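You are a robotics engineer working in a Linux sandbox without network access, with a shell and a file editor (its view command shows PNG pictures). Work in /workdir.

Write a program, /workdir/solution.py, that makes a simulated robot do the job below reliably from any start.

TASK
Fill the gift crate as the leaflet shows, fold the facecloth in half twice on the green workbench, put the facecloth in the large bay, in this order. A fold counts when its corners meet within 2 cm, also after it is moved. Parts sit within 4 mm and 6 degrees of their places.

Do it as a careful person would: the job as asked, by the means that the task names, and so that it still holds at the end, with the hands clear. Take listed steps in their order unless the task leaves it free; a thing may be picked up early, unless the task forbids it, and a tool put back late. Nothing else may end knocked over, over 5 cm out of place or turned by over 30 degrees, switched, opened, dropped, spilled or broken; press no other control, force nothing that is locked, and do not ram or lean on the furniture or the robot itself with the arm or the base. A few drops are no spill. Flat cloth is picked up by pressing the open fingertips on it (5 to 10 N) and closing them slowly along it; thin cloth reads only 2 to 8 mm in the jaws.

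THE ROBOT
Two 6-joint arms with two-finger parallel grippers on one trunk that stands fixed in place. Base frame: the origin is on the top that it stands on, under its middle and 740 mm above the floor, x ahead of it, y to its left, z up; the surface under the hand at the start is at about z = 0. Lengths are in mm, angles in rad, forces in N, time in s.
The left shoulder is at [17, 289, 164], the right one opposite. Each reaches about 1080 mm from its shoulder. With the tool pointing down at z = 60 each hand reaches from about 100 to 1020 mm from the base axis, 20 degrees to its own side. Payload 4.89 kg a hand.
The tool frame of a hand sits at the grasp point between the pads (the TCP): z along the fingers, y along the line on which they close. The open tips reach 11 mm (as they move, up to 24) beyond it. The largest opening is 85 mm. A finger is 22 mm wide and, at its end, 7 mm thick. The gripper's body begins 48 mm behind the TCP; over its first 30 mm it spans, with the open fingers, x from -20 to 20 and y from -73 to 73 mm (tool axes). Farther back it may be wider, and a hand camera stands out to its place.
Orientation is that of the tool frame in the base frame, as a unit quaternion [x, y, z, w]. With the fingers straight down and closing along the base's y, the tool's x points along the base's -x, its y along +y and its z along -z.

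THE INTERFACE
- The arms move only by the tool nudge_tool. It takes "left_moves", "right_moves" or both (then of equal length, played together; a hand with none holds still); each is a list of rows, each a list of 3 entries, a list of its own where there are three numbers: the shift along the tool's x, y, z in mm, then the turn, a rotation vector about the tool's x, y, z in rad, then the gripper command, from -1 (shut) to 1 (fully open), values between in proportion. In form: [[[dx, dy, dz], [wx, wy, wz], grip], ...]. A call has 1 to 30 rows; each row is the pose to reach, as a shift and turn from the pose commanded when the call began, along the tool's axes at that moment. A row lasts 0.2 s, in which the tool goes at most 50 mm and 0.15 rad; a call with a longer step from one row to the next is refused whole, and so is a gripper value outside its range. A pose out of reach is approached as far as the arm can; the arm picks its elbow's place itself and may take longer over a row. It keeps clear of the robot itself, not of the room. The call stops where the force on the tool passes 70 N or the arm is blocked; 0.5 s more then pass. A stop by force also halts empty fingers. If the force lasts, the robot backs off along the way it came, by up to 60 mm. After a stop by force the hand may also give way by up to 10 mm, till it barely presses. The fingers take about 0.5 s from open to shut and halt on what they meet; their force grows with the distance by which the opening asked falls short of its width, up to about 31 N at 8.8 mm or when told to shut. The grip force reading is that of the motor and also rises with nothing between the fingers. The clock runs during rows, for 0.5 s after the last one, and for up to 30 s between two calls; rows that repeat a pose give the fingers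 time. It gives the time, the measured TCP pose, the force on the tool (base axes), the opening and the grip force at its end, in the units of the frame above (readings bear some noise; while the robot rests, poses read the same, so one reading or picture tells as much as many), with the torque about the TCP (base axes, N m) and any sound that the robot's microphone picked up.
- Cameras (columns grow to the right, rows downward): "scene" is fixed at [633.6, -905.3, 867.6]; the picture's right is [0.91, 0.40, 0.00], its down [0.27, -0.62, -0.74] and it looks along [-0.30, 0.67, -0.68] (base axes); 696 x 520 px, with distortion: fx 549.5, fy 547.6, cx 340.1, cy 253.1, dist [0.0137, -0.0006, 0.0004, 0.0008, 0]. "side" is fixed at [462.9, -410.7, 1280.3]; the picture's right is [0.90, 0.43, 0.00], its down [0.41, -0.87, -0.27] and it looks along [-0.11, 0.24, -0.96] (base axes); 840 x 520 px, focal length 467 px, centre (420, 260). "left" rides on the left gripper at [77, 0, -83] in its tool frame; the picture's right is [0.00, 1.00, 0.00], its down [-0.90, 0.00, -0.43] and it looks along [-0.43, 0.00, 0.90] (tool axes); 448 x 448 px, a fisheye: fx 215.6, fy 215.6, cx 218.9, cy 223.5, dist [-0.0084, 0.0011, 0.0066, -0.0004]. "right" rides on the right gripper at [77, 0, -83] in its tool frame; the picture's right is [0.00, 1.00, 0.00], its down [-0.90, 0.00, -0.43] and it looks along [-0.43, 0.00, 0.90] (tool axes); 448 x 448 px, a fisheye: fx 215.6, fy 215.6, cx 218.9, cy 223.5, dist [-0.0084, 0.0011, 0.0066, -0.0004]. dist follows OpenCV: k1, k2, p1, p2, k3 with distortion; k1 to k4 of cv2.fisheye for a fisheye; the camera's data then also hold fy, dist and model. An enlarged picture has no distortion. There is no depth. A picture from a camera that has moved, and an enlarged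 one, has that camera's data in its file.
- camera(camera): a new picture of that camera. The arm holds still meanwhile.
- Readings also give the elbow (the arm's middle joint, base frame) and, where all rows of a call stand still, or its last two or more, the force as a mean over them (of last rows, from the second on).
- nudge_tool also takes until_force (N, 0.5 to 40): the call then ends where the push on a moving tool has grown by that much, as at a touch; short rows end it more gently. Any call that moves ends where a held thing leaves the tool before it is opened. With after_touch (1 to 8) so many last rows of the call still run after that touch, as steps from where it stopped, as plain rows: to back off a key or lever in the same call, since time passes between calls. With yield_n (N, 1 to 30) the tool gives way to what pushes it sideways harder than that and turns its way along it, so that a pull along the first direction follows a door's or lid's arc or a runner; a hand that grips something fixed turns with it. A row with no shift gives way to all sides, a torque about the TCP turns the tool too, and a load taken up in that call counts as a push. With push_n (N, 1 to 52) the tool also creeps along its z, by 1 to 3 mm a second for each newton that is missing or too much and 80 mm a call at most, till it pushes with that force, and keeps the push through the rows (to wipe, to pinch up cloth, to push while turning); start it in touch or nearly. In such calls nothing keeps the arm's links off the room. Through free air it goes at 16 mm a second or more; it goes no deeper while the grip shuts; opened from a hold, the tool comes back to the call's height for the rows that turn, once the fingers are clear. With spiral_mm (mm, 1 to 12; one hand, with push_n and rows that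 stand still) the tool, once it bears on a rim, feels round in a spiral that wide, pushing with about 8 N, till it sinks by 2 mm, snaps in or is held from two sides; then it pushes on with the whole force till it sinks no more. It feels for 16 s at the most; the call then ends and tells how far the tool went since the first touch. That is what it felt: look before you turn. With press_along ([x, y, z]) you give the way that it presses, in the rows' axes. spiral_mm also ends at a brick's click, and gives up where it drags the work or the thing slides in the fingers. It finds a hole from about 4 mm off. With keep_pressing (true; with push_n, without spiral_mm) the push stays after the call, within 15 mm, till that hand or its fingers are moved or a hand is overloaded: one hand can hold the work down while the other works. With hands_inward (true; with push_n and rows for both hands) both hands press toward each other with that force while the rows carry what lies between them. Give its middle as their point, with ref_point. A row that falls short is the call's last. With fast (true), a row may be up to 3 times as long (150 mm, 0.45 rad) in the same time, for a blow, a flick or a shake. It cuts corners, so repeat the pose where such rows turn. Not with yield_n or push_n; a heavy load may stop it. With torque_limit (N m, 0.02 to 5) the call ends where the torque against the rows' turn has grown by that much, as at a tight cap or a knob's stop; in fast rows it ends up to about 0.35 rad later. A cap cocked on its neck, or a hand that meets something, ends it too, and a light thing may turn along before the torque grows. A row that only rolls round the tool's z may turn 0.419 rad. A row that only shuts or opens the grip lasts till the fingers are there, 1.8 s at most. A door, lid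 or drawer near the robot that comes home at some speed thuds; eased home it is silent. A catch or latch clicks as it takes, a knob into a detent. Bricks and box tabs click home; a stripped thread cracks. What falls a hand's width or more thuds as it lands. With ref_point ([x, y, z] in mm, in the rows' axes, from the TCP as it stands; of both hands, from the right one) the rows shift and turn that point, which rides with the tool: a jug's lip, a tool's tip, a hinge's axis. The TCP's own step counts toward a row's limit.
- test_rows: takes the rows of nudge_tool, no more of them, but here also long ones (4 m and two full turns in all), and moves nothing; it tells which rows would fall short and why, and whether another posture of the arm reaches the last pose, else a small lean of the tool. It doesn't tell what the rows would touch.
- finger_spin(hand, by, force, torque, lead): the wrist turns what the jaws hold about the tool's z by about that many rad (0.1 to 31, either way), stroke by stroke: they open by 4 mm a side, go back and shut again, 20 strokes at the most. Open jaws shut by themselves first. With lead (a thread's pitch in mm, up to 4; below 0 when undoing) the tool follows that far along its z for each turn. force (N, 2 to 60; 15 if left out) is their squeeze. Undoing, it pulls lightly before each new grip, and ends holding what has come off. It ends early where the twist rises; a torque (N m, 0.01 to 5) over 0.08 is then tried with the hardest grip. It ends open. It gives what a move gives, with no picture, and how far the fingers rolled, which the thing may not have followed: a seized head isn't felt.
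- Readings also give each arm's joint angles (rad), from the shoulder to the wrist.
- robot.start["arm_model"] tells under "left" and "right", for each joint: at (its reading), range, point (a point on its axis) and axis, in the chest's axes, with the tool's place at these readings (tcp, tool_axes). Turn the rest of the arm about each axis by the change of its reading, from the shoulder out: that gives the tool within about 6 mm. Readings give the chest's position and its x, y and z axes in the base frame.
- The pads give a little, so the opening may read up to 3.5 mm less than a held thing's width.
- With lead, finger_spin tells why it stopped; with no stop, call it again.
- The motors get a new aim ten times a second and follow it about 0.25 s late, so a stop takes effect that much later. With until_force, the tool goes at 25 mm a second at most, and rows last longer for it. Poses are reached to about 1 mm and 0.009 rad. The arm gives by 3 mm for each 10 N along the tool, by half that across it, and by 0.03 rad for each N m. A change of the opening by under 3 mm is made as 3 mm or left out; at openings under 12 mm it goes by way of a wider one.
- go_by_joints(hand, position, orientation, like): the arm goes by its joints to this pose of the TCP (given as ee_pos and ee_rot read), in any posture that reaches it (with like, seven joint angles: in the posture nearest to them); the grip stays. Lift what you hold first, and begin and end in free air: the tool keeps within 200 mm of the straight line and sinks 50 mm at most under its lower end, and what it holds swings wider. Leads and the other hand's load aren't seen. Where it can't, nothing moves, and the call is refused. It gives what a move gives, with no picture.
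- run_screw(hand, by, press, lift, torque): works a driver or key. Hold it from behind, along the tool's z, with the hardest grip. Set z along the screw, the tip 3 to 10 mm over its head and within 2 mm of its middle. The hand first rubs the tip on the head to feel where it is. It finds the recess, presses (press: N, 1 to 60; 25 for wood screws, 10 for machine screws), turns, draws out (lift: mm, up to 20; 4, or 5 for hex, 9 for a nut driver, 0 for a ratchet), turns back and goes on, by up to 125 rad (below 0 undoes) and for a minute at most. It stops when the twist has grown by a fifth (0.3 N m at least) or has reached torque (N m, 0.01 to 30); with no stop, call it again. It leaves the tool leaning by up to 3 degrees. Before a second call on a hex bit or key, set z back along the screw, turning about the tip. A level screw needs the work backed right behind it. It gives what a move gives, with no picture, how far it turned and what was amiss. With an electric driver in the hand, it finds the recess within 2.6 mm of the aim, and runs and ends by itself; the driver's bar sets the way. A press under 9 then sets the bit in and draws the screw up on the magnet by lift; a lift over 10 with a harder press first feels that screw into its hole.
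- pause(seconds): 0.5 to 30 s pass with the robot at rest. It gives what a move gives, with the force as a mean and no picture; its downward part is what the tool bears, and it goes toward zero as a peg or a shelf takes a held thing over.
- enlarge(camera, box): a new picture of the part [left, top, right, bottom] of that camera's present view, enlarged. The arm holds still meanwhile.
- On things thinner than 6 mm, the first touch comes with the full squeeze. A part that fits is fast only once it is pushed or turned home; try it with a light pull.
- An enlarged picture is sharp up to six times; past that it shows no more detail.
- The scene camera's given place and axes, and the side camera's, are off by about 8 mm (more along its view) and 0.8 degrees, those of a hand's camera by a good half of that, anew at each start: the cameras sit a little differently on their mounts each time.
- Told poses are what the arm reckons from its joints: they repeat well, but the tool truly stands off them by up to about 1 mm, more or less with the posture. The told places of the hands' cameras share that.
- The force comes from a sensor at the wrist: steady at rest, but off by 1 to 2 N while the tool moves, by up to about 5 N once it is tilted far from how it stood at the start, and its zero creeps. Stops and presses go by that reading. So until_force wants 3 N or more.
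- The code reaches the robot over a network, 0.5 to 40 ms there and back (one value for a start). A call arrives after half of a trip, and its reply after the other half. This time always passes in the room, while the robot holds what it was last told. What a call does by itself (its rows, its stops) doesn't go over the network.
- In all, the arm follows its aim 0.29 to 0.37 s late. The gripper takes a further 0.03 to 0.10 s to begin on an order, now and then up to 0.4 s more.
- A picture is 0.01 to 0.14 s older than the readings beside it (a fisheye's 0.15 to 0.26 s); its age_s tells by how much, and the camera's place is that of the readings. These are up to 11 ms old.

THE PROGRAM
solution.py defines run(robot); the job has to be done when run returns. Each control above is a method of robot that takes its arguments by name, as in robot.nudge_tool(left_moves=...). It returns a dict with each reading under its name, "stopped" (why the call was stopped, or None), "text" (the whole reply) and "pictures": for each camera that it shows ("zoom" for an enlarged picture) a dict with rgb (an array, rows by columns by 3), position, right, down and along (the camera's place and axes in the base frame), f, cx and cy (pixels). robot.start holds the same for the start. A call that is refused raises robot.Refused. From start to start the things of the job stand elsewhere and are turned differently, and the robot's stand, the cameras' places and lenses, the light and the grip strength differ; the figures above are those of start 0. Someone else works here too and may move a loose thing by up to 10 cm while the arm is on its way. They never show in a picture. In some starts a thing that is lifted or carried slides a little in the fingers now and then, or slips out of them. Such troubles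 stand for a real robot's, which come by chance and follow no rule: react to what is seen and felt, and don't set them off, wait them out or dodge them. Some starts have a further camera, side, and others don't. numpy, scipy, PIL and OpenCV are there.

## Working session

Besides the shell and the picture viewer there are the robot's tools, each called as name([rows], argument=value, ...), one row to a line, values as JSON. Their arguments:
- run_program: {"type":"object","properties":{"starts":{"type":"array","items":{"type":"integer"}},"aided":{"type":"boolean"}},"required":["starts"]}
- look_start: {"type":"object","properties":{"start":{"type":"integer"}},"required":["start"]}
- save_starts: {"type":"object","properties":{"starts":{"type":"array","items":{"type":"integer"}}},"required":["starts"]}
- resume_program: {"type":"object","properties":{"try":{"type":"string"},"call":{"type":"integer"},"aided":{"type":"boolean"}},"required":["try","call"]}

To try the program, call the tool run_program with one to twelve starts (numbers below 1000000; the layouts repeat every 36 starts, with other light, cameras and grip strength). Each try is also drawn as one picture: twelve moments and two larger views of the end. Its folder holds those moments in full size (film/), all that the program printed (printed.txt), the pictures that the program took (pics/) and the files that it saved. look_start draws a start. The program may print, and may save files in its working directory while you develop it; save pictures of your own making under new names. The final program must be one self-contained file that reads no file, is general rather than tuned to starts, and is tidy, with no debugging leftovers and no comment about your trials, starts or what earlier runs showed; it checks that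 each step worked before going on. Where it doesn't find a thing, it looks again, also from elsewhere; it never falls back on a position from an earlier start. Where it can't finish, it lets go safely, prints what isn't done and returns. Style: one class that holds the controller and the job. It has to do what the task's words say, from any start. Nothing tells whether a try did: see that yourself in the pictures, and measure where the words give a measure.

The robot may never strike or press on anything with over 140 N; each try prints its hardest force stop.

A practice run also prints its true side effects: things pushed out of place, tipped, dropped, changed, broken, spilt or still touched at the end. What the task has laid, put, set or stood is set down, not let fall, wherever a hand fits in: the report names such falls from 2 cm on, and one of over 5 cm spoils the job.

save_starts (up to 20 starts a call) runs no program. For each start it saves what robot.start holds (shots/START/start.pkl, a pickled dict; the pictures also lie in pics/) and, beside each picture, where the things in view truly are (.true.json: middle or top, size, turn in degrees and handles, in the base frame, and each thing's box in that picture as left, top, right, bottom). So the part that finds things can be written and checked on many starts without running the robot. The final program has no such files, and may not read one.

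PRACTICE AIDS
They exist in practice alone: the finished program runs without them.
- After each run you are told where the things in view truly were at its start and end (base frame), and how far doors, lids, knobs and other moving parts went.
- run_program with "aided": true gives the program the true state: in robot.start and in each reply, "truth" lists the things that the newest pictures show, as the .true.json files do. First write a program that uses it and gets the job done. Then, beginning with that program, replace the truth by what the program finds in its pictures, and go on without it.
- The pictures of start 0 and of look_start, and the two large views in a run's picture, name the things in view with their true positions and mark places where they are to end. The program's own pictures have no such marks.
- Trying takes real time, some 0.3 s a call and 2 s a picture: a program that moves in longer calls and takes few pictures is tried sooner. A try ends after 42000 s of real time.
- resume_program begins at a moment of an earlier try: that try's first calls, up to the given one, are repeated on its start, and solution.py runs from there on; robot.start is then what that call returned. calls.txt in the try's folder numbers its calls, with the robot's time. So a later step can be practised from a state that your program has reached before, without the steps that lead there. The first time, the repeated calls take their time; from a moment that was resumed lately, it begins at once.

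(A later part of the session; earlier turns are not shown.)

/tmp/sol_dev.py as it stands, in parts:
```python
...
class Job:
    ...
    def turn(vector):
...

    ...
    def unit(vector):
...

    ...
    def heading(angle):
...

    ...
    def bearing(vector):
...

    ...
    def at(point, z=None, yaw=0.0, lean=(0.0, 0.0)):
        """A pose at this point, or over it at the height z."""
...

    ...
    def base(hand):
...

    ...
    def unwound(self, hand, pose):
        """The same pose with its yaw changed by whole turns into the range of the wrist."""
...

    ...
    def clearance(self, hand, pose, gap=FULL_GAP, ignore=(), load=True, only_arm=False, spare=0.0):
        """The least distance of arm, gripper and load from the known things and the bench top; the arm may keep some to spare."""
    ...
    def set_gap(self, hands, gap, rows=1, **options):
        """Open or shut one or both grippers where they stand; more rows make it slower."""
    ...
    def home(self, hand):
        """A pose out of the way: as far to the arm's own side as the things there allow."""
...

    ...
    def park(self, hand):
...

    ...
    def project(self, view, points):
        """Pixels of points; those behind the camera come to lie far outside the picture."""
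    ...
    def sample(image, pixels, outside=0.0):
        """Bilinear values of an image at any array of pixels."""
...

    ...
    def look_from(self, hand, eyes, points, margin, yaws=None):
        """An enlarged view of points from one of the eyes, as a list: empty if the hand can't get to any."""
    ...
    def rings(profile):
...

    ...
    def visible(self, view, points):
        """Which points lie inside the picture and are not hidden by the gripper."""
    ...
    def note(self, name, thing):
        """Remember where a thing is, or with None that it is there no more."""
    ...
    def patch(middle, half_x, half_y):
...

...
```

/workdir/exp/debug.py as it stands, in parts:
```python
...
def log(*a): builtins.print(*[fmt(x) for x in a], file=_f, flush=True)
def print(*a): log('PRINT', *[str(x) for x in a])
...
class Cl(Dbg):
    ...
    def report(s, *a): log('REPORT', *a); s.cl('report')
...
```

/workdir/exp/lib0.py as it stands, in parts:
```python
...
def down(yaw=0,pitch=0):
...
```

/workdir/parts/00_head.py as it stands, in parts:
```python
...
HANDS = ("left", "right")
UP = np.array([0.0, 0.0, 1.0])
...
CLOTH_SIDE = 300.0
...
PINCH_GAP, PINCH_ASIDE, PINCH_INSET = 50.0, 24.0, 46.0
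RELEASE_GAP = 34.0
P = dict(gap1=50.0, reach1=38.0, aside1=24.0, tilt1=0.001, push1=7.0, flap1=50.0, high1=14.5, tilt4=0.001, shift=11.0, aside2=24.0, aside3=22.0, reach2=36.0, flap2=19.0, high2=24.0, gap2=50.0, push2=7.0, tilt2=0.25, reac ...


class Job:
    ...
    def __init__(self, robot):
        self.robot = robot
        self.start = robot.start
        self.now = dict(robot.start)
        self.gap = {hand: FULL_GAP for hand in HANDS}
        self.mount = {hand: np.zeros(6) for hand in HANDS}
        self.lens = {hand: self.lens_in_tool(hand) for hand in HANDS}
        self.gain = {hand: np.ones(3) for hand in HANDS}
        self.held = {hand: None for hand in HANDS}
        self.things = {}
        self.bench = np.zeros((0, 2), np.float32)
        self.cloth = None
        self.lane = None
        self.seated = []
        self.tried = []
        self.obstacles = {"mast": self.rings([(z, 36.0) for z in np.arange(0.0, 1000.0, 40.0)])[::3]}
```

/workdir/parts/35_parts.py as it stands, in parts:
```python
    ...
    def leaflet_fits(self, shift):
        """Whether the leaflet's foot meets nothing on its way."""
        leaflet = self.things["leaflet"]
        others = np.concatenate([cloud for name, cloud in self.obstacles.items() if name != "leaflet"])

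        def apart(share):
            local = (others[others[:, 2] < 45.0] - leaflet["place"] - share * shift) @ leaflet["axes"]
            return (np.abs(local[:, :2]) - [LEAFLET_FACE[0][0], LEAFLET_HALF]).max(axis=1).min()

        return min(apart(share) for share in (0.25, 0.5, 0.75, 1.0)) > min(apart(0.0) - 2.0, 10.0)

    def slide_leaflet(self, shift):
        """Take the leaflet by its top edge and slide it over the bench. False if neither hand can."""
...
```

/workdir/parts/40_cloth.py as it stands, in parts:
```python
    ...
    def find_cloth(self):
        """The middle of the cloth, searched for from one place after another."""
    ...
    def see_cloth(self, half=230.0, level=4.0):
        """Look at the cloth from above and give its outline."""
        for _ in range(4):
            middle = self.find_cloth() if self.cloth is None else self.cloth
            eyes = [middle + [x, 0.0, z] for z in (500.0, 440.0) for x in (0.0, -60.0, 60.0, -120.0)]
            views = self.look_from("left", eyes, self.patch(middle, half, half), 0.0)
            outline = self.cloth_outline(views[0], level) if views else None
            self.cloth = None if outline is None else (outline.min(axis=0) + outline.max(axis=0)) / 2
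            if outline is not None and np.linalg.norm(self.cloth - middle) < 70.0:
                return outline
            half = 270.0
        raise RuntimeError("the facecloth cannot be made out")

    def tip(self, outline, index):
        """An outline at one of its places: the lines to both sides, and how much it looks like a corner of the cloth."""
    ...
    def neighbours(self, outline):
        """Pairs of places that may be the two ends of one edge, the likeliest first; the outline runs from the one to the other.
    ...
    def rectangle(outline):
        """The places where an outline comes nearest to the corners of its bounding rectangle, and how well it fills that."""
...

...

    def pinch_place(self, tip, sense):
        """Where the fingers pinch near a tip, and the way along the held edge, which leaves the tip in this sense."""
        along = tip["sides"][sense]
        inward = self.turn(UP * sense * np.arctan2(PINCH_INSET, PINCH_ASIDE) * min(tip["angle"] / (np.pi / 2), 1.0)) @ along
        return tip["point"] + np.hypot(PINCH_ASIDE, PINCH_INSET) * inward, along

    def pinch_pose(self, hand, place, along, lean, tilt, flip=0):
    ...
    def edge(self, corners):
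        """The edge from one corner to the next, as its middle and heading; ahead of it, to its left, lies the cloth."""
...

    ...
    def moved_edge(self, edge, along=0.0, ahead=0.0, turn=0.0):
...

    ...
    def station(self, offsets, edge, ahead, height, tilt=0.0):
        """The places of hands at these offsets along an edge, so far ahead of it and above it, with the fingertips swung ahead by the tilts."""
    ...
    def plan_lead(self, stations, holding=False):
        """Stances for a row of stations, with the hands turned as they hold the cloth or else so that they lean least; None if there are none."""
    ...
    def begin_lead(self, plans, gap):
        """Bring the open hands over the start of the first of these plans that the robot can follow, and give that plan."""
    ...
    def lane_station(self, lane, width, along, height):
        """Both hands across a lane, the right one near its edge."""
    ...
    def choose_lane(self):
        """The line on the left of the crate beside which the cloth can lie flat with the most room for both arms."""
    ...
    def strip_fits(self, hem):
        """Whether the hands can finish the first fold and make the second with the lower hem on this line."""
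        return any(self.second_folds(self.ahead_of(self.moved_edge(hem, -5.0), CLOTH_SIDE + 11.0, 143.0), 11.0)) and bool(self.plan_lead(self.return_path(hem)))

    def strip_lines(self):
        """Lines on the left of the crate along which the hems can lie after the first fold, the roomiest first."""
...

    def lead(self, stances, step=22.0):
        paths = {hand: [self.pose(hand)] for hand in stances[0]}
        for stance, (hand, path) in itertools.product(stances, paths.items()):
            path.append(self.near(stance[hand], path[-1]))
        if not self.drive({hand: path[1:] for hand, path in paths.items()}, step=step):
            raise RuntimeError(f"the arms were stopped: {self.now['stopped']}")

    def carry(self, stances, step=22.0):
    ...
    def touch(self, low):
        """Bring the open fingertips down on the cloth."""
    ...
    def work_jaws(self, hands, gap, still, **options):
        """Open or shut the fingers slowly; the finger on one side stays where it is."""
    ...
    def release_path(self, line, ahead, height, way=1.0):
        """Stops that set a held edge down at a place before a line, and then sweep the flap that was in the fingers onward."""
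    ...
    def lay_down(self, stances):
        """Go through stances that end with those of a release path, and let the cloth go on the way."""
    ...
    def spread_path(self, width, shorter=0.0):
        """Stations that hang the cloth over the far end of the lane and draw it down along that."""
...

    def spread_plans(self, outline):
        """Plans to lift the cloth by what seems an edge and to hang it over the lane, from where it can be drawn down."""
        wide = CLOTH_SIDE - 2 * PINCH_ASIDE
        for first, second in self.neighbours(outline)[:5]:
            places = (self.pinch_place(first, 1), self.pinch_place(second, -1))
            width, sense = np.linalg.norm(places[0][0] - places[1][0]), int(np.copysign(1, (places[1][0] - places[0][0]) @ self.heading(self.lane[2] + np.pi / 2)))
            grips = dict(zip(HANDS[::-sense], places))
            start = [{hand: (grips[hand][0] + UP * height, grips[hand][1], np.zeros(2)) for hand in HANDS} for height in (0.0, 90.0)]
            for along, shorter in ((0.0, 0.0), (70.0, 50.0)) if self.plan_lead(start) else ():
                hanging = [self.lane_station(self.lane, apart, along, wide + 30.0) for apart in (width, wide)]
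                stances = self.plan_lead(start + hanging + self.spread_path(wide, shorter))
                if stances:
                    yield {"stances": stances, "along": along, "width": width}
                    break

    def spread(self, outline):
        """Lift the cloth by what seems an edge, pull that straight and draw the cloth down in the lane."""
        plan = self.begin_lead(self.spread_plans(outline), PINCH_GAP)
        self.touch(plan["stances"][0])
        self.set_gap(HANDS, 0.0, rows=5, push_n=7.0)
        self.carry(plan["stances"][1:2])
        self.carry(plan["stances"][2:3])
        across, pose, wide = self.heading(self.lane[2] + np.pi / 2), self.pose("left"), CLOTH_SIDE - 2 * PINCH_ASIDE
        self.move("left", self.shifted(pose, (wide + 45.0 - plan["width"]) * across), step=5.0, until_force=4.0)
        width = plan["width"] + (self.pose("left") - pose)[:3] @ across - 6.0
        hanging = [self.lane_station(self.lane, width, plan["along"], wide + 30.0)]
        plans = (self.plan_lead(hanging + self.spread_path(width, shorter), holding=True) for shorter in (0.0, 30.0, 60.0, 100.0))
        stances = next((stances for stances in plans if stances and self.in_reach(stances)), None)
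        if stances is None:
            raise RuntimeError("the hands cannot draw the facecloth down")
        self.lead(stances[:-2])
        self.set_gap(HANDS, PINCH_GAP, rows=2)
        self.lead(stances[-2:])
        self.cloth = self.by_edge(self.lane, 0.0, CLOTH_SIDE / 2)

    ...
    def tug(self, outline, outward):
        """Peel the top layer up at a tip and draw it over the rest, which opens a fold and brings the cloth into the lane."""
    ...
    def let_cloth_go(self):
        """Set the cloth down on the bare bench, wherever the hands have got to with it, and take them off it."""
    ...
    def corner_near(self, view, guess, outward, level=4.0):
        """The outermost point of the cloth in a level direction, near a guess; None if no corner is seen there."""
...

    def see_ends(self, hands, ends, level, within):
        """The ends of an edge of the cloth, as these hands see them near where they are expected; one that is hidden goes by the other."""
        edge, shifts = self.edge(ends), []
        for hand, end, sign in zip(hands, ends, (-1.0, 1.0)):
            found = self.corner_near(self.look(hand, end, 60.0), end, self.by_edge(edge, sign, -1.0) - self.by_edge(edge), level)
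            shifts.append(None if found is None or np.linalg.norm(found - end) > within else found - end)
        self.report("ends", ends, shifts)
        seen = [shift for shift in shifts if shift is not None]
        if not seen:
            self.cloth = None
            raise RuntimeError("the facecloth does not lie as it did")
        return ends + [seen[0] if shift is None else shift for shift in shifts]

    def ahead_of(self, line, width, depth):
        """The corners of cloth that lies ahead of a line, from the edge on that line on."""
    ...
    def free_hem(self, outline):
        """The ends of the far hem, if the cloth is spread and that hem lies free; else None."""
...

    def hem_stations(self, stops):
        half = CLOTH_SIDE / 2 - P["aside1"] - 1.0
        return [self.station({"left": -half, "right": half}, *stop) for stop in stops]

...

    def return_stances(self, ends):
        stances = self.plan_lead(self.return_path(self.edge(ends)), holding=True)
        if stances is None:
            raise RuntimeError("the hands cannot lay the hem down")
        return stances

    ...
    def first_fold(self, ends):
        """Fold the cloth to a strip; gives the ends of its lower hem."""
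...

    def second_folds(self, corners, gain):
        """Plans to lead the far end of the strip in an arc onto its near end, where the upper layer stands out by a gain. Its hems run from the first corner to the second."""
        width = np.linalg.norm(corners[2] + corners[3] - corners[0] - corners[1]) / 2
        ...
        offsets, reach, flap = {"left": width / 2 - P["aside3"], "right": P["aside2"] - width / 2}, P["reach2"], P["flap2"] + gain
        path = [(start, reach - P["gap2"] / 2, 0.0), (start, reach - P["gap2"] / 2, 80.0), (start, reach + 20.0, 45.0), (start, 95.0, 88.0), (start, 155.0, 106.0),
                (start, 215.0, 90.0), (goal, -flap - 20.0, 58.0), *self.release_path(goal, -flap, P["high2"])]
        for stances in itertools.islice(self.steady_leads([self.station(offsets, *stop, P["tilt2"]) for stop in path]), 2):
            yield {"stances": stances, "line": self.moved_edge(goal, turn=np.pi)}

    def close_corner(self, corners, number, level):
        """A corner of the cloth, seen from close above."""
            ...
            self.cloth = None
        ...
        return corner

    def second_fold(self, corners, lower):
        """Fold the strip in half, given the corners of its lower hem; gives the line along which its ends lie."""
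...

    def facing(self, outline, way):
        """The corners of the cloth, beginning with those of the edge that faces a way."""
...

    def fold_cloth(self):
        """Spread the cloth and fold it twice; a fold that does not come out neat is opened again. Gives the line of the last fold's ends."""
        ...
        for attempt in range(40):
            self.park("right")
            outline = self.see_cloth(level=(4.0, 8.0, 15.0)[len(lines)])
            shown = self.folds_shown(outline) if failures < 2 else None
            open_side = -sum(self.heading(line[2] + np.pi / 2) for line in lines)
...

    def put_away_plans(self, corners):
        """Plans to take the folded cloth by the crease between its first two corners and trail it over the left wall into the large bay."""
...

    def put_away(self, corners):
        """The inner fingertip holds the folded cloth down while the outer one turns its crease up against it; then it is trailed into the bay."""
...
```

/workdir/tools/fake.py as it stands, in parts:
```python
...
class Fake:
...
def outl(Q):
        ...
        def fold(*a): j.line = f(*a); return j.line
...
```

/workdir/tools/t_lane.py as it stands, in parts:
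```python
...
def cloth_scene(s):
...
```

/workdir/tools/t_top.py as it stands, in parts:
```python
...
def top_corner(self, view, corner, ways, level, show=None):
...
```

```bash
cd /workdir; cp parts/40_cloth.py exp/40_cloth_052.txt; python3 - <<'EOF'
p='parts/40_cloth.py'; t=open(p).read()
def sub(a,b):
    global t
    assert t.count(a)==1,(t.count(a),a); t=t.replace(a,b)
def cut(start,end,new):
    global t
    i=t.index(start); k=t.index(end,i) if end else len(t); t=t[:i]+new+t[k:]
sub('''    def pinch_place(self, tip, sense):
        """Where the fingers pinch near a tip, and the way along the held edge, which leaves the tip in this sense."""
        along = tip["sides"][sense]
        inward = self.turn(UP * sense * np.arctan2(PINCH_INSET, PINCH_ASIDE) * min(tip["angle"] / (np.pi / 2), 1.0)) @ along
        return tip["point"] + np.hypot(PINCH_ASIDE, PINCH_INSET) * inward, along
''','''    def pinch_place(self, tip, sense, inset):
        """Where the fingers pinch near a tip, and the way along the held edge, which leaves the tip in this sense."""
        along = tip["sides"][sense]
        inward = self.turn(UP * sense * np.arctan2(inset, PINCH_ASIDE) * min(tip["angle"] / (np.pi / 2), 1.0)) @ along
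        return tip["point"] + np.hypot(PINCH_ASIDE, inset) * inward, along
''')
cut('    def spread_plans(self, outline):','        self.carry(plan["stances"][1:2])','''    def spread_plans(self, pairs, inset):
        """Plans to lift the cloth by the edge between a pair of tips and to hang it over the lane, from where it can be drawn down."""
        wide = CLOTH_SIDE - 2 * PINCH_ASIDE
        for (first, second), crossed in itertools.product(pairs, (1, -1)):
            places = (self.pinch_place(first, 1, inset), self.pinch_place(second, -1, inset))
            width = np.linalg.norm(places[0][0] - places[1][0])
            across = crossed * (places[1][0] - places[0][0]) @ self.heading(self.lane[2] + np.pi / 2) / width
            grips = dict(zip(HANDS[::-crossed], places))
            start = [{hand: (grips[hand][0] + UP * height, grips[hand][1], np.zeros(2)) for hand in HANDS} for height in (0.0, 90.0)]
            for along, shorter in ((0.0, 0.0), (70.0, 50.0)) if across > -0.5 and self.plan_lead(start) else ():
                hanging = [self.lane_station(self.lane, apart, along, wide + 30.0) for apart in (width, wide)]
                stances = self.plan_lead(start + hanging + self.spread_path(wide, shorter))
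                if stances:
                    yield {"stances": stances, "along": along, "width": width, "inward": np.cross(UP, places[1][0] - places[0][0])}
                    break

    def spread(self, pairs, peel):
        """Lift the cloth by an edge, pull that straight and draw the cloth down in the lane.

        A pinch takes all layers. To peel, one fingertip rests on the uppermost layer while the other pushes its edge up against it.
        """
        plan = self.begin_lead(self.spread_plans(pairs, P["reach1"] - PINCH_GAP / 2 if peel else PINCH_INSET), PINCH_GAP)
        self.touch(plan["stances"][0])
        if peel:
            self.work_jaws(HANDS, 0.0, plan["inward"], push_n=P["push1"])
        else:
            self.set_gap(HANDS, 0.0, rows=5, push_n=7.0)
''')
sub('''    def see_ends(self, hands, ends, level, within):''','''    def top_corner(self, view, corner, ways, level):
        """The corner of the uppermost layer near a corner whose sides run these ways: going outward, the light first drops at its edges."""
        span, offsets, slopes = np.arange(-40.0, 90.0, 0.5), np.arange(-35.0, 45.0, 0.5), np.linspace(-0.3, 0.3, 21)
        points = corner + UP * level + span[:, None, None] * ways[0] + span[None, :, None] * ways[1]
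        light = np.log(self.sample(view["rgb"][..., 0].astype(np.float32), self.project(view, points)) + 8.0)
        light[~self.visible(view, points)] = np.nan
        drops = [np.nan_to_num(ndimage.gaussian_filter(image, (1.7, 2.0), order=(1, 0))) for image in (light, light.T)]
        found = np.zeros(2)
        for run in (np.arange(26.0, 50.0), np.arange(8.0, 34.0), np.arange(4.0, 24.0)):
            edges = []
            for drop, begin in zip(drops, found[::-1]):
                lines = np.broadcast_arrays(begin + run, offsets[:, None, None] + slopes[:, None] * (run - run.mean()))
                strengths = np.percentile(self.sample(drop, 2.0 * (np.stack(lines, axis=-1) - span[0])), 35, axis=2)
                best = strengths.max(axis=1)
                peaks = np.flatnonzero((best == ndimage.maximum_filter1d(best, 9)) & (best > 0.016))
                if not len(peaks):
                    return None
                edges.append(offsets[peaks[-1]] - slopes[strengths[peaks[-1]].argmax()] * min(run.mean(), 400.0 / run.mean()))
            found = np.array(edges)
        return corner + found @ ways

    def see_corner(self, corners, number, level):
        """A corner of the folded cloth from close above: that of its uppermost layer, and then those that stand out farthest."""
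        corner, ways = corners[number], np.array([self.unit(corners[(number + step) % 4] - corners[number]) for step in (1, -1)])
        eyes = [corner + inward * ways.sum(axis=0) + UP * height for height in (225.0, 275.0) for inward in (0.0, 25.0, -25.0)]
        for view in self.look_from("left", eyes, self.patch(corner + 10.0 * ways.sum(axis=0), 75.0, 75.0), 0.0):
            found = [self.top_corner(view, corner, ways, 1.5 * level + 3.0)]
            found += [self.corner_near(view, corner, -self.heading(angle)[:2] @ ways, level) for angle in (0.4, np.pi / 4, np.pi / 2 - 0.4)]
            if all(point is not None for point in found):
                return np.array(found)
        self.cloth = None
        raise RuntimeError("the facecloth does not lie as it did")

    def see_ends(self, hands, ends, level, within):''')
cut('    def hem_stations(self, stops):','    def return_stances','''    def hem_stations(self, stops, slack=0.0):
        half = (CLOTH_SIDE - slack) / 2 - P["aside1"] - 1.0
        return [self.station({"left": -half, "right": half}, *stop) for stop in stops]

    def return_path(self, hem):
        """Stations that bring the held hem back onto the lower one, a little towards its near end: in the second fold it lies inside, and gains."""
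        line = self.moved_edge(hem, -P["shift"], 0.0, P["skew"] / CLOTH_SIDE)
        return self.hem_stations([(line, 115.0, 88.0), (line, P["flap1"] + 20.0, 50.0), *self.release_path(line, P["flap1"], P["high1"], -1.0)], P["slack"])

''')
cut('    def second_folds(self, corners, gain):','        path = [(start, reach - P["gap2"]','''    def second_folds(self, corners):
        """Plans to lead the far end of the strip in an arc onto its near end. Its hems run from the first corner to the second."""
        width = np.linalg.norm(corners[2] + corners[3] - corners[0] - corners[1]) / 2
        goal, start = (self.moved_edge(np.r_[end[:2], self.bearing(corners[1] - corners[0]) + np.pi / 2], width / 2) for end in corners[:2])
        offsets, reach, flap = {"left": width / 2 - P["aside3"], "right": P["aside2"] - width / 2}, P["reach2"], P["flap2"]
''')
sub('any(self.second_folds(self.ahead_of(self.moved_edge(hem, -5.0), CLOTH_SIDE + 11.0, 143.0), 11.0))','any(self.second_folds(self.ahead_of(hem, CLOTH_SIDE, 143.0)))')
sub('''            yield {"stances": stances, "line": self.moved_edge(goal, turn=np.pi)}
''','''            yield {"stances": stances}
''')
cut('    def close_corner(self, corners, number, level):','    def facing(self','''    def second_fold(self, corners):
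        """Fold the strip in half."""
        stances = self.begin_lead(self.second_folds(corners), P["gap2"])["stances"]
        self.see_ends(("right", "left"), corners[1:3], 8.0, 25.0)
        self.touch(stances[0])
        self.work_jaws(HANDS, 0.0, corners[0] - corners[1], push_n=P["push2"])
        self.carry(stances[2:4], 16.0)
        self.carry(stances[4:7], 16.0)
        self.lay_down(stances[7:])
        self.cloth = (3.0 * (corners[0] + corners[3]) + corners[1] + corners[2]) / 8.0

''')
cut('    def fold_cloth(self):','    def put_away_plans','''    def as_tips(self, first, second):
        """The ends of a straight edge as a pair of tips."""
        along = self.unit(second - first)
        return tuple({"point": point, "sides": {1: along, -1: -along}, "angle": np.pi / 2} for point in (first, second))

    def fold_twice(self, hem, allowed):
        """Make both folds and give the corners of the folded cloth, those of the second crease first.

        Where the cloth's own corners lie farther apart than allowed, or will after the second fold, it is spread again, which gives None.
        """
        lower = self.first_fold(hem)
        along = self.unit(lower[1] - lower[0])
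        ahead = np.cross(UP, along)
        corners = self.facing(self.see_cloth(level=8.0), -ahead)
        seen = np.array([self.see_corner(corners, number, 8.0) for number in (0, 1)])
        upper = seen[:, 0]
        apart = max(np.linalg.norm(upper - lower - [np.zeros(3), -INNER_GAIN * along], axis=1))
        strayed = max(cdist(points, [points[0], end]).min(axis=1).max() for points, end in zip(seen, lower))
        self.report("strip", lower, upper, apart, strayed)
        if not self.accept("strip", max(apart, 1.5 * strayed), allowed):
            self.spread([self.as_tips(*upper)], peel=True)
            return None
        self.second_fold(np.r_[lower + np.outer((upper - lower) @ ahead / 2, ahead), corners[2:]])
        corners = self.facing(self.see_cloth(level=15.0), along)
        seen = self.see_corner(corners, 3, 15.0)
        points = np.r_[seen, lower[:1], upper[:1]]
        self.report("packet", points, cdist(points, points).max())
        if not self.accept("packet", cdist(points, points).max(), allowed):
            self.spread([self.as_tips(corners[2], seen[0]), self.as_tips(seen[0], corners[0])], peel=True)
            return None
        return corners

    def accept(self, stage, apart, allowed):
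        return apart <= allowed

    def fold_cloth(self):
        """Spread the cloth until a hem lies free, and fold it twice. Gives the corners of the folded cloth, those of the second crease first."""
        allowed, failures, doubled = 16.5, 0, -1
        for attempt in range(36):
            try:
                outline = self.see_cloth()
                hem = None if failures else self.free_hem(outline)
                share = cv2.contourArea(outline[:, :2].astype(np.float32)) / CLOTH_SIDE**2
                doubled = max(doubled + 1, 2 * (self.rectangle(outline)[1] > 0.88)) if share < 0.6 else 0
                if hem is not None:
                    corners = self.fold_twice(hem, allowed)
                    if corners is not None:
                        return corners
                    allowed += 0.75 if allowed < 20.0 else 3.0
                elif failures % 3 == 2:
                    self.tug(outline, self.heading(2.4 * attempt))
                else:
                    pairs = self.neighbours(outline)[:5]
                    skipped = max(doubled - 2, 0) % 3
                    self.spread(pairs[skipped:] + pairs[:skipped], peel=doubled > 1)
                failures = 0
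            except RuntimeError as trouble:
                print("Trying again:", trouble)
                failures += 1
                self.let_cloth_go()
        raise RuntimeError("the facecloth could not be folded neatly")

''')
sub('''        for _ in range(4):
            middle = self.find_cloth()''','''        self.park("right")
        for _ in range(4):
            middle = self.find_cloth()''')
sub('''    def lead(self, stances, step=22.0):''','''    def make_room_to_fold(self, home):
        """Choose where to fold. The leaflet, which belongs at a place, is slid aside if it would stand in the right arm's way there."""
        for shift in ((0.0, 0.0), (45.0, 0.0), (20.0, -180.0), (45.0, -100.0), (45.0, -180.0), (20.0, -260.0), (70.0, -100.0), (45.0, -260.0), (70.0, -260.0)):
            leaflet = self.things["leaflet"]
            way = np.r_[home[:2] + shift - leaflet["place"][:2], 0.0]
            if np.linalg.norm(way) > 20.0:
                self.note("leaflet", dict(leaflet, place=leaflet["place"] + way))
                enough = self.leaflet_fits(-way) and self.leaflet_free() and len(list(itertools.islice(self.strip_lines(), 3))) == 3
                self.note("leaflet", leaflet)
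                if not enough or not self.leaflet_fits(way) or not self.slide_leaflet(way):
                    continue
            self.strips = list(itertools.islice(self.strip_lines(), 4))
            if len(self.strips) > 2:
                break
        if not self.strips:
            raise RuntimeError("there is no room on the bench to fold the facecloth")
        self.lane = self.choose_lane()

    def lead(self, stances, step=22.0):''')
t=t.replace('''                enough = self.leaflet_fits(-way) and self.leaflet_free() and len(list(itertools.islice(self.strip_lines(), 3))) == 3
                self.note("leaflet", leaflet)
                if not enough or not self.leaflet_fits(way) or not self.slide_leaflet(way):
                    continue
''','''                enough = fits and len(list(itertools.islice(self.strip_lines(), 3))) == 3
                self.note("leaflet", leaflet)
                if not enough or not self.slide_leaflet(way):
                    continue
''').replace('''            if np.linalg.norm(way) > 20.0:
                self.note("leaflet", dict(''','''            if np.linalg.norm(way) > 20.0:
                fits = self.leaflet_fits(way)
                self.note("leaflet", dict(''')
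open(p,'w').write(t)

p='parts/35_parts.py'; t=open(p).read()
sub('''        """Whether the leaflet's foot meets nothing on its way."""
        leaflet = self.things["leaflet"]
        others = np.concatenate([cloud for name, cloud in self.obstacles.items() if name != "leaflet"])
''','''        """Whether the leaflet's foot meets nothing on its way; it also keeps off the place beside the crate where the parts are laid out."""
        leaflet = self.things["leaflet"]
        others = [cloud for name, cloud in self.obstacles.items() if name != "leaflet"]
        others += [self.rings([(0.0, 85.0)]) + self.base(hand) * [1.0, 1.0, 0.0] for hand in HANDS]
        others = np.concatenate(others + [self.things["crate"]["place"] + np.linspace([-155.0, -150.0, 0.0], [-155.0, -410.0, 0.0], 14)])
''')
open(p,'w').write(t)
p='parts/00_head.py'; t=open(p).read()
sub('RELEASE_GAP = 34.0\n','RELEASE_GAP = 34.0\n# How far the inner layer comes to stand out by going round the second crease.\nINNER_GAIN = 19.0\n')
sub('shift=11.0,','shift=11.0, skew=0.0, slack=0.0,')
sub('        self.lane = None\n','        self.lane = None\n        self.strips = []\n')
open(p,'w').write(t)
EOF
grep -n "folds_shown\|close_corner" parts/*.py
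cat > tools/t_s.py <<'EOF'
from fake import *
import itertools
for s in map(int, sys.argv[1:]):
    j = cloth_scene(s); j.robot = Fake(j); j.now = dict(j.robot.st); L = j.things['leaflet']; o = ['%2d' % s]; t0 = time.time(); j.report = lambda *a: None
    j.measure_leaflet = lambda h: o.append('slid by ' + h)
    try:
        for h in S.HANDS: p = j.home(h); j.robot.st[h + '_ee_pos'] = list(p[:3]); j.robot.st[h + '_ee_rot'] = [0, 1, 0, 0]
        j.now = dict(j.robot.st)
        j.make_room_to_fold(L['place']); o += [(j.things['leaflet']['place'] - L['place'])[:2].round(), 'lane', j.lane.round(1), [x.round(1).tolist() for x in j.strips]]
        j.see_ends = lambda h, e, *a: e
        if len(sys.argv) < 9 or True:
            j.park('right'); lower = j.first_fold(j.free_hem(outl(j.ahead_of(j.lane, 296, 250)+ 0))) if j.free_hem(outl(j.ahead_of(j.lane, 296, 296))) is None else j.first_fold(j.free_hem(outl(j.ahead_of(j.lane, 296, 296)))); o.append('f1 %s' % j.edge(lower).round(1))
            j.park('right'); e = j.edge(lower); Q = j.ahead_of(e, 300, 143)
            o.append('unfold %d' % any(j.spread_plans([j.as_tips(*lower)], 13.0)))
            j.second_fold(Q); j.park('right'); C = np.roll(j.ahead_of(j.moved_edge(e, -77), 146, 143), -1, 0)
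            o.append('reopen %d %d' % tuple(any(j.spread_plans([j.as_tips(*p)], 13.0)) for p in ((C[2], C[3]), (C[3], C[0]))))
            j.put_away(C); o.append('away')
            back = (L['place'] - j.things['leaflet']['place']) * [1, 1, 0]
            if np.linalg.norm(back) > 20: o.append('back %s' % j.slide_leaflet(back))
    except RuntimeError as e: o.append('FAIL %s' % e)
    print(*o, '%.0fs' % (time.time() - t0), flush=True)
EOF
cd tools; (timeout 560 python3 t_s.py 1 4 8 2 17 > /tmp/a1 2>&1 &  timeout 560 python3 t_s.py 10 23 31 24 0 > /tmp/a2 2>&1; wait); cat /tmp/a1 /tmp/a2
```

```text
 1 FAIL there is no room on the bench to fold the facecloth 7s
 4 slid by left [  20. -180.] lane [460. 223.   0.] [[440.0, 298.0, -0.4], [440.0, 313.0, -0.4], [440.0, 338.0, -0.6], [440.0, 283.0, -0.4]] f1 [440.  298.   -0.4] unfold 1 reopen 0 0 away slid by left back True 127s
 8 slid by right [45.  0.] lane [480.  164.   -0.2] [[440.0, 214.0, -0.4], [440.0, 179.0, -0.2], [460.0, 244.0, -0.6], [440.0, 164.0, -0.2]] f1 [440.  214.   -0.4] unfold 1 reopen 1 0 away slid by right back True 106s
 2 slid by right [45.  0.] lane [460.  144.   -0.2] [[420.0, 244.0, -0.6], [400.0, 234.0, -0.6], [420.0, 259.0, -0.8], [440.0, 269.0, -0.8]] f1 [420.  244.   -0.6] unfold 1 reopen 0 0 away slid by right back True 81s
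17 [0. 0.] lane [420.   98.   -0.4] [[460.0, 63.0, -0.2], [460.0, 78.0, -0.2], [420.0, 108.0, -0.4], [480.0, 63.0, -0.2]] f1 [460.   63.   -0.2] unfold 1 reopen 1 0 away 54s
10 FAIL there is no room on the bench to fold the facecloth 16s
23 FAIL there is no room on the bench to fold the facecloth 9s
31 slid by left [45.  0.] lane [460.  246.   -0.4] [[460.0, 291.0, -0.6], [460.0, 276.0, -0.6], [440.0, 266.0, -0.6]] f1 [460.  291.   -0.6] unfold 1 reopen 0 0 away slid by left back True 82s
24 [0. 0.] lane [480. 165.   0.] [[440.0, 210.0, -0.2], [420.0, 245.0, -0.4], [460.0, 245.0, -0.4], [440.0, 240.0, -0.4]] f1 [440.  210.   -0.2] unfold 1 reopen 1 0 away 53s
 0 [0. 0.] lane [400.  175.   -0.4] [[400.0, 230.0, -0.6], [420.0, 255.0, -0.8], [380.0, 240.0, -0.8], [400.0, 240.0, -0.8]] f1 [400.  230.   -0.6] unfold 1 reopen 0 0 away 40s
```

```bash
cd /workdir/tools; cat > t_s2.py <<'EOF'
from fake import *
import itertools
for s in map(int, sys.argv[1:]):
    j = cloth_scene(s); L = j.things['leaflet']; c = j.things['crate']['place']; print(s, L['place'][:2].round(), np.degrees(j.bearing(L['axes'][:, 0])).round(), c[:2].round())
    poses = [j.unwound('right', j.at([x, c[1] + 200, 25.], None, 0.8)) for x in (300., 450., 600.)]
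    for dx in (0, 15, 30, 45, 60, 75):
        o = []
        for dy in range(0, -301, -30):
            d = np.array([dx, dy, 0.]); j.note('leaflet', L); f = j.leaflet_fits(d); j.note('leaflet', dict(L, place=L['place'] + d))
            o.append('%4d%s' % (min(j.clearance('right', p, only_arm=True) for p in poses), ' ' if f else 'x'))
        print('  ', '%2d' % dx, *o)
EOF
python3 t_s2.py 1 10 23 31 2 17 0
```

```text
1 [236. -42.] -14.0 [558.   6.]
    0  -31   -38   -40   -12     8x   14x   19x   25x   30x   36x   42x
   15  -40   -40   -40   -16     8x   25x   30x   36x   42x   47x   49x
   30  -40   -38   -35   -24     0    25x   28x   36x   49x   49x   49x
   45  -37x  -39x  -40x  -32x   -7x   13x   18x   29x   45x   49x   49x
   60  -39x  -37x  -37x  -39x  -15x    1x    9x   24x   43x   49x   49x
   75  -38x  -40x  -39x  -36x  -23x   -8x    3x   22x   42x   49x   49x
10 [227. -20.] -19.0 [568.  -4.]
    0  -34   -36   -40   -38   -14     2x   10x   18x   25x   33x   41x
   15  -38   -40   -40   -37   -22     2x   21x   29x   37x   45x   53x
   30  -40   -39   -36   -40   -30    -5x   17x   21x   32x   47x   57x
   45  -40   -40x  -39x  -36x  -38x  -13x    5x   12x   26x   44x   57x
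   60  -39x  -36x  -38x  -40x  -38x  -21x   -6x    5x   23x   43x   57x
   75  -38x  -40x  -38x  -36x  -39x  -29x  -15x    2x   22x   44x   57x
23 [185. -14.] 4.0 [490.  40.]
    0  -25   -26   -27   -28   -30x  -31x  -32x  -34x  -35x  -36x  -38x
   15  -16   -17   -19   -20   -21x  -22x  -24x  -25x  -26x  -27x  -28x
   30  -15    -8x  -10   -11x  -12   -13x  -14x  -16x  -17x  -18x  -20x
   45  -21x  -10x   -1x   -2x   -3x   -5x   -6x   -7x   -8x   -9x  -11x
   60  -21x   -4x    7x    6x    5x    4x    2x    1x    0x    0x   -2x
   75  -17x   -4x   -1x   14x   14x   12x   11x   10x    9x    7x    6x
31 [217.  -9.] -7.0 [571.  11.]
    0  -22   -17   -10    -8    -5    -3x    0x    1x    4x    7x    9x
   15  -18   -11   -14   -16     0     7x    9x   12x   15x   17x   20x
   30  -25   -23   -26   -29    -7    17x   20x   22x   25x   28x   30x
   45  -34   -37   -40   -38    -9    18    30x   33x   36x   37x   37x
   60  -40   -39   -40   -38   -13    10    35    37    37x   37x   37x
   75  -40   -40   -39   -38   -21     2    26    29    37    37x   37x
2 [189. -76.] -8.0 [516. -31.]
    0  -24   -20   -17x  -14x  -11x   -8x   -4x   -1x    1x    4x    7x
   15  -22    -9    -6x   -3x    0x    3x    6x    9x   12x   15x   18x
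   30  -16    -8   -11     0x   11x   14x   17x   20x   23x   26x   30x
   45  -17   -20   -23    -7x   20x   25x   28x   30x   30x   30x   30x
   60  -30   -34   -38   -12x   17x   30x   30x   30x   30x   30x   30x
   75  -40   -40x  -38x  -14x    9x   30x   30x   30x   30x   30x   30x
17 [ 268. -194.] 3.0 [ 562. -142.]
    0  -28   -26   -16    11    34    54    54    54    54    54    54 
   15  -39   -38   -21     3    25    46    53    54    54    54    54 
   30  -38x  -37x  -25x   -5x   16x   36x   43x   54x   54x   54x   54x
   45  -39x  -37x  -35x  -14x    6x   24x   33x   50x   54x   54x   54x
   60  -37x  -38x  -39x  -23x   -2x   12x   25x   44x   54x   54x   54x
   75  -38x  -39x  -40x  -32x  -11x    2x   19x   41x   54x   54x   54x
0 [ 212. -105.] -10.0 [515. -50.]
    0   -8   -11   -11x    7x   11x   15x   20x   24x   27x   27x   27x
   15  -19   -22   -22x    1x   23x   27x   27x   27x   27x   27x   27x
   30  -31   -36   -31x   -2x   24x   27x   27x   27x   27x   27x   27x
   45  -40x  -40x  -31x   -7x   16x   27x   27x   27x   27x   27x   27x
   60  -40x  -37x  -39x  -15x    7x   27x   27x   27x   27x   27x   27x
   75  -40x  -39x  -36x  -24x    0x   16x   24x   27x   27x   27x   27x
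```

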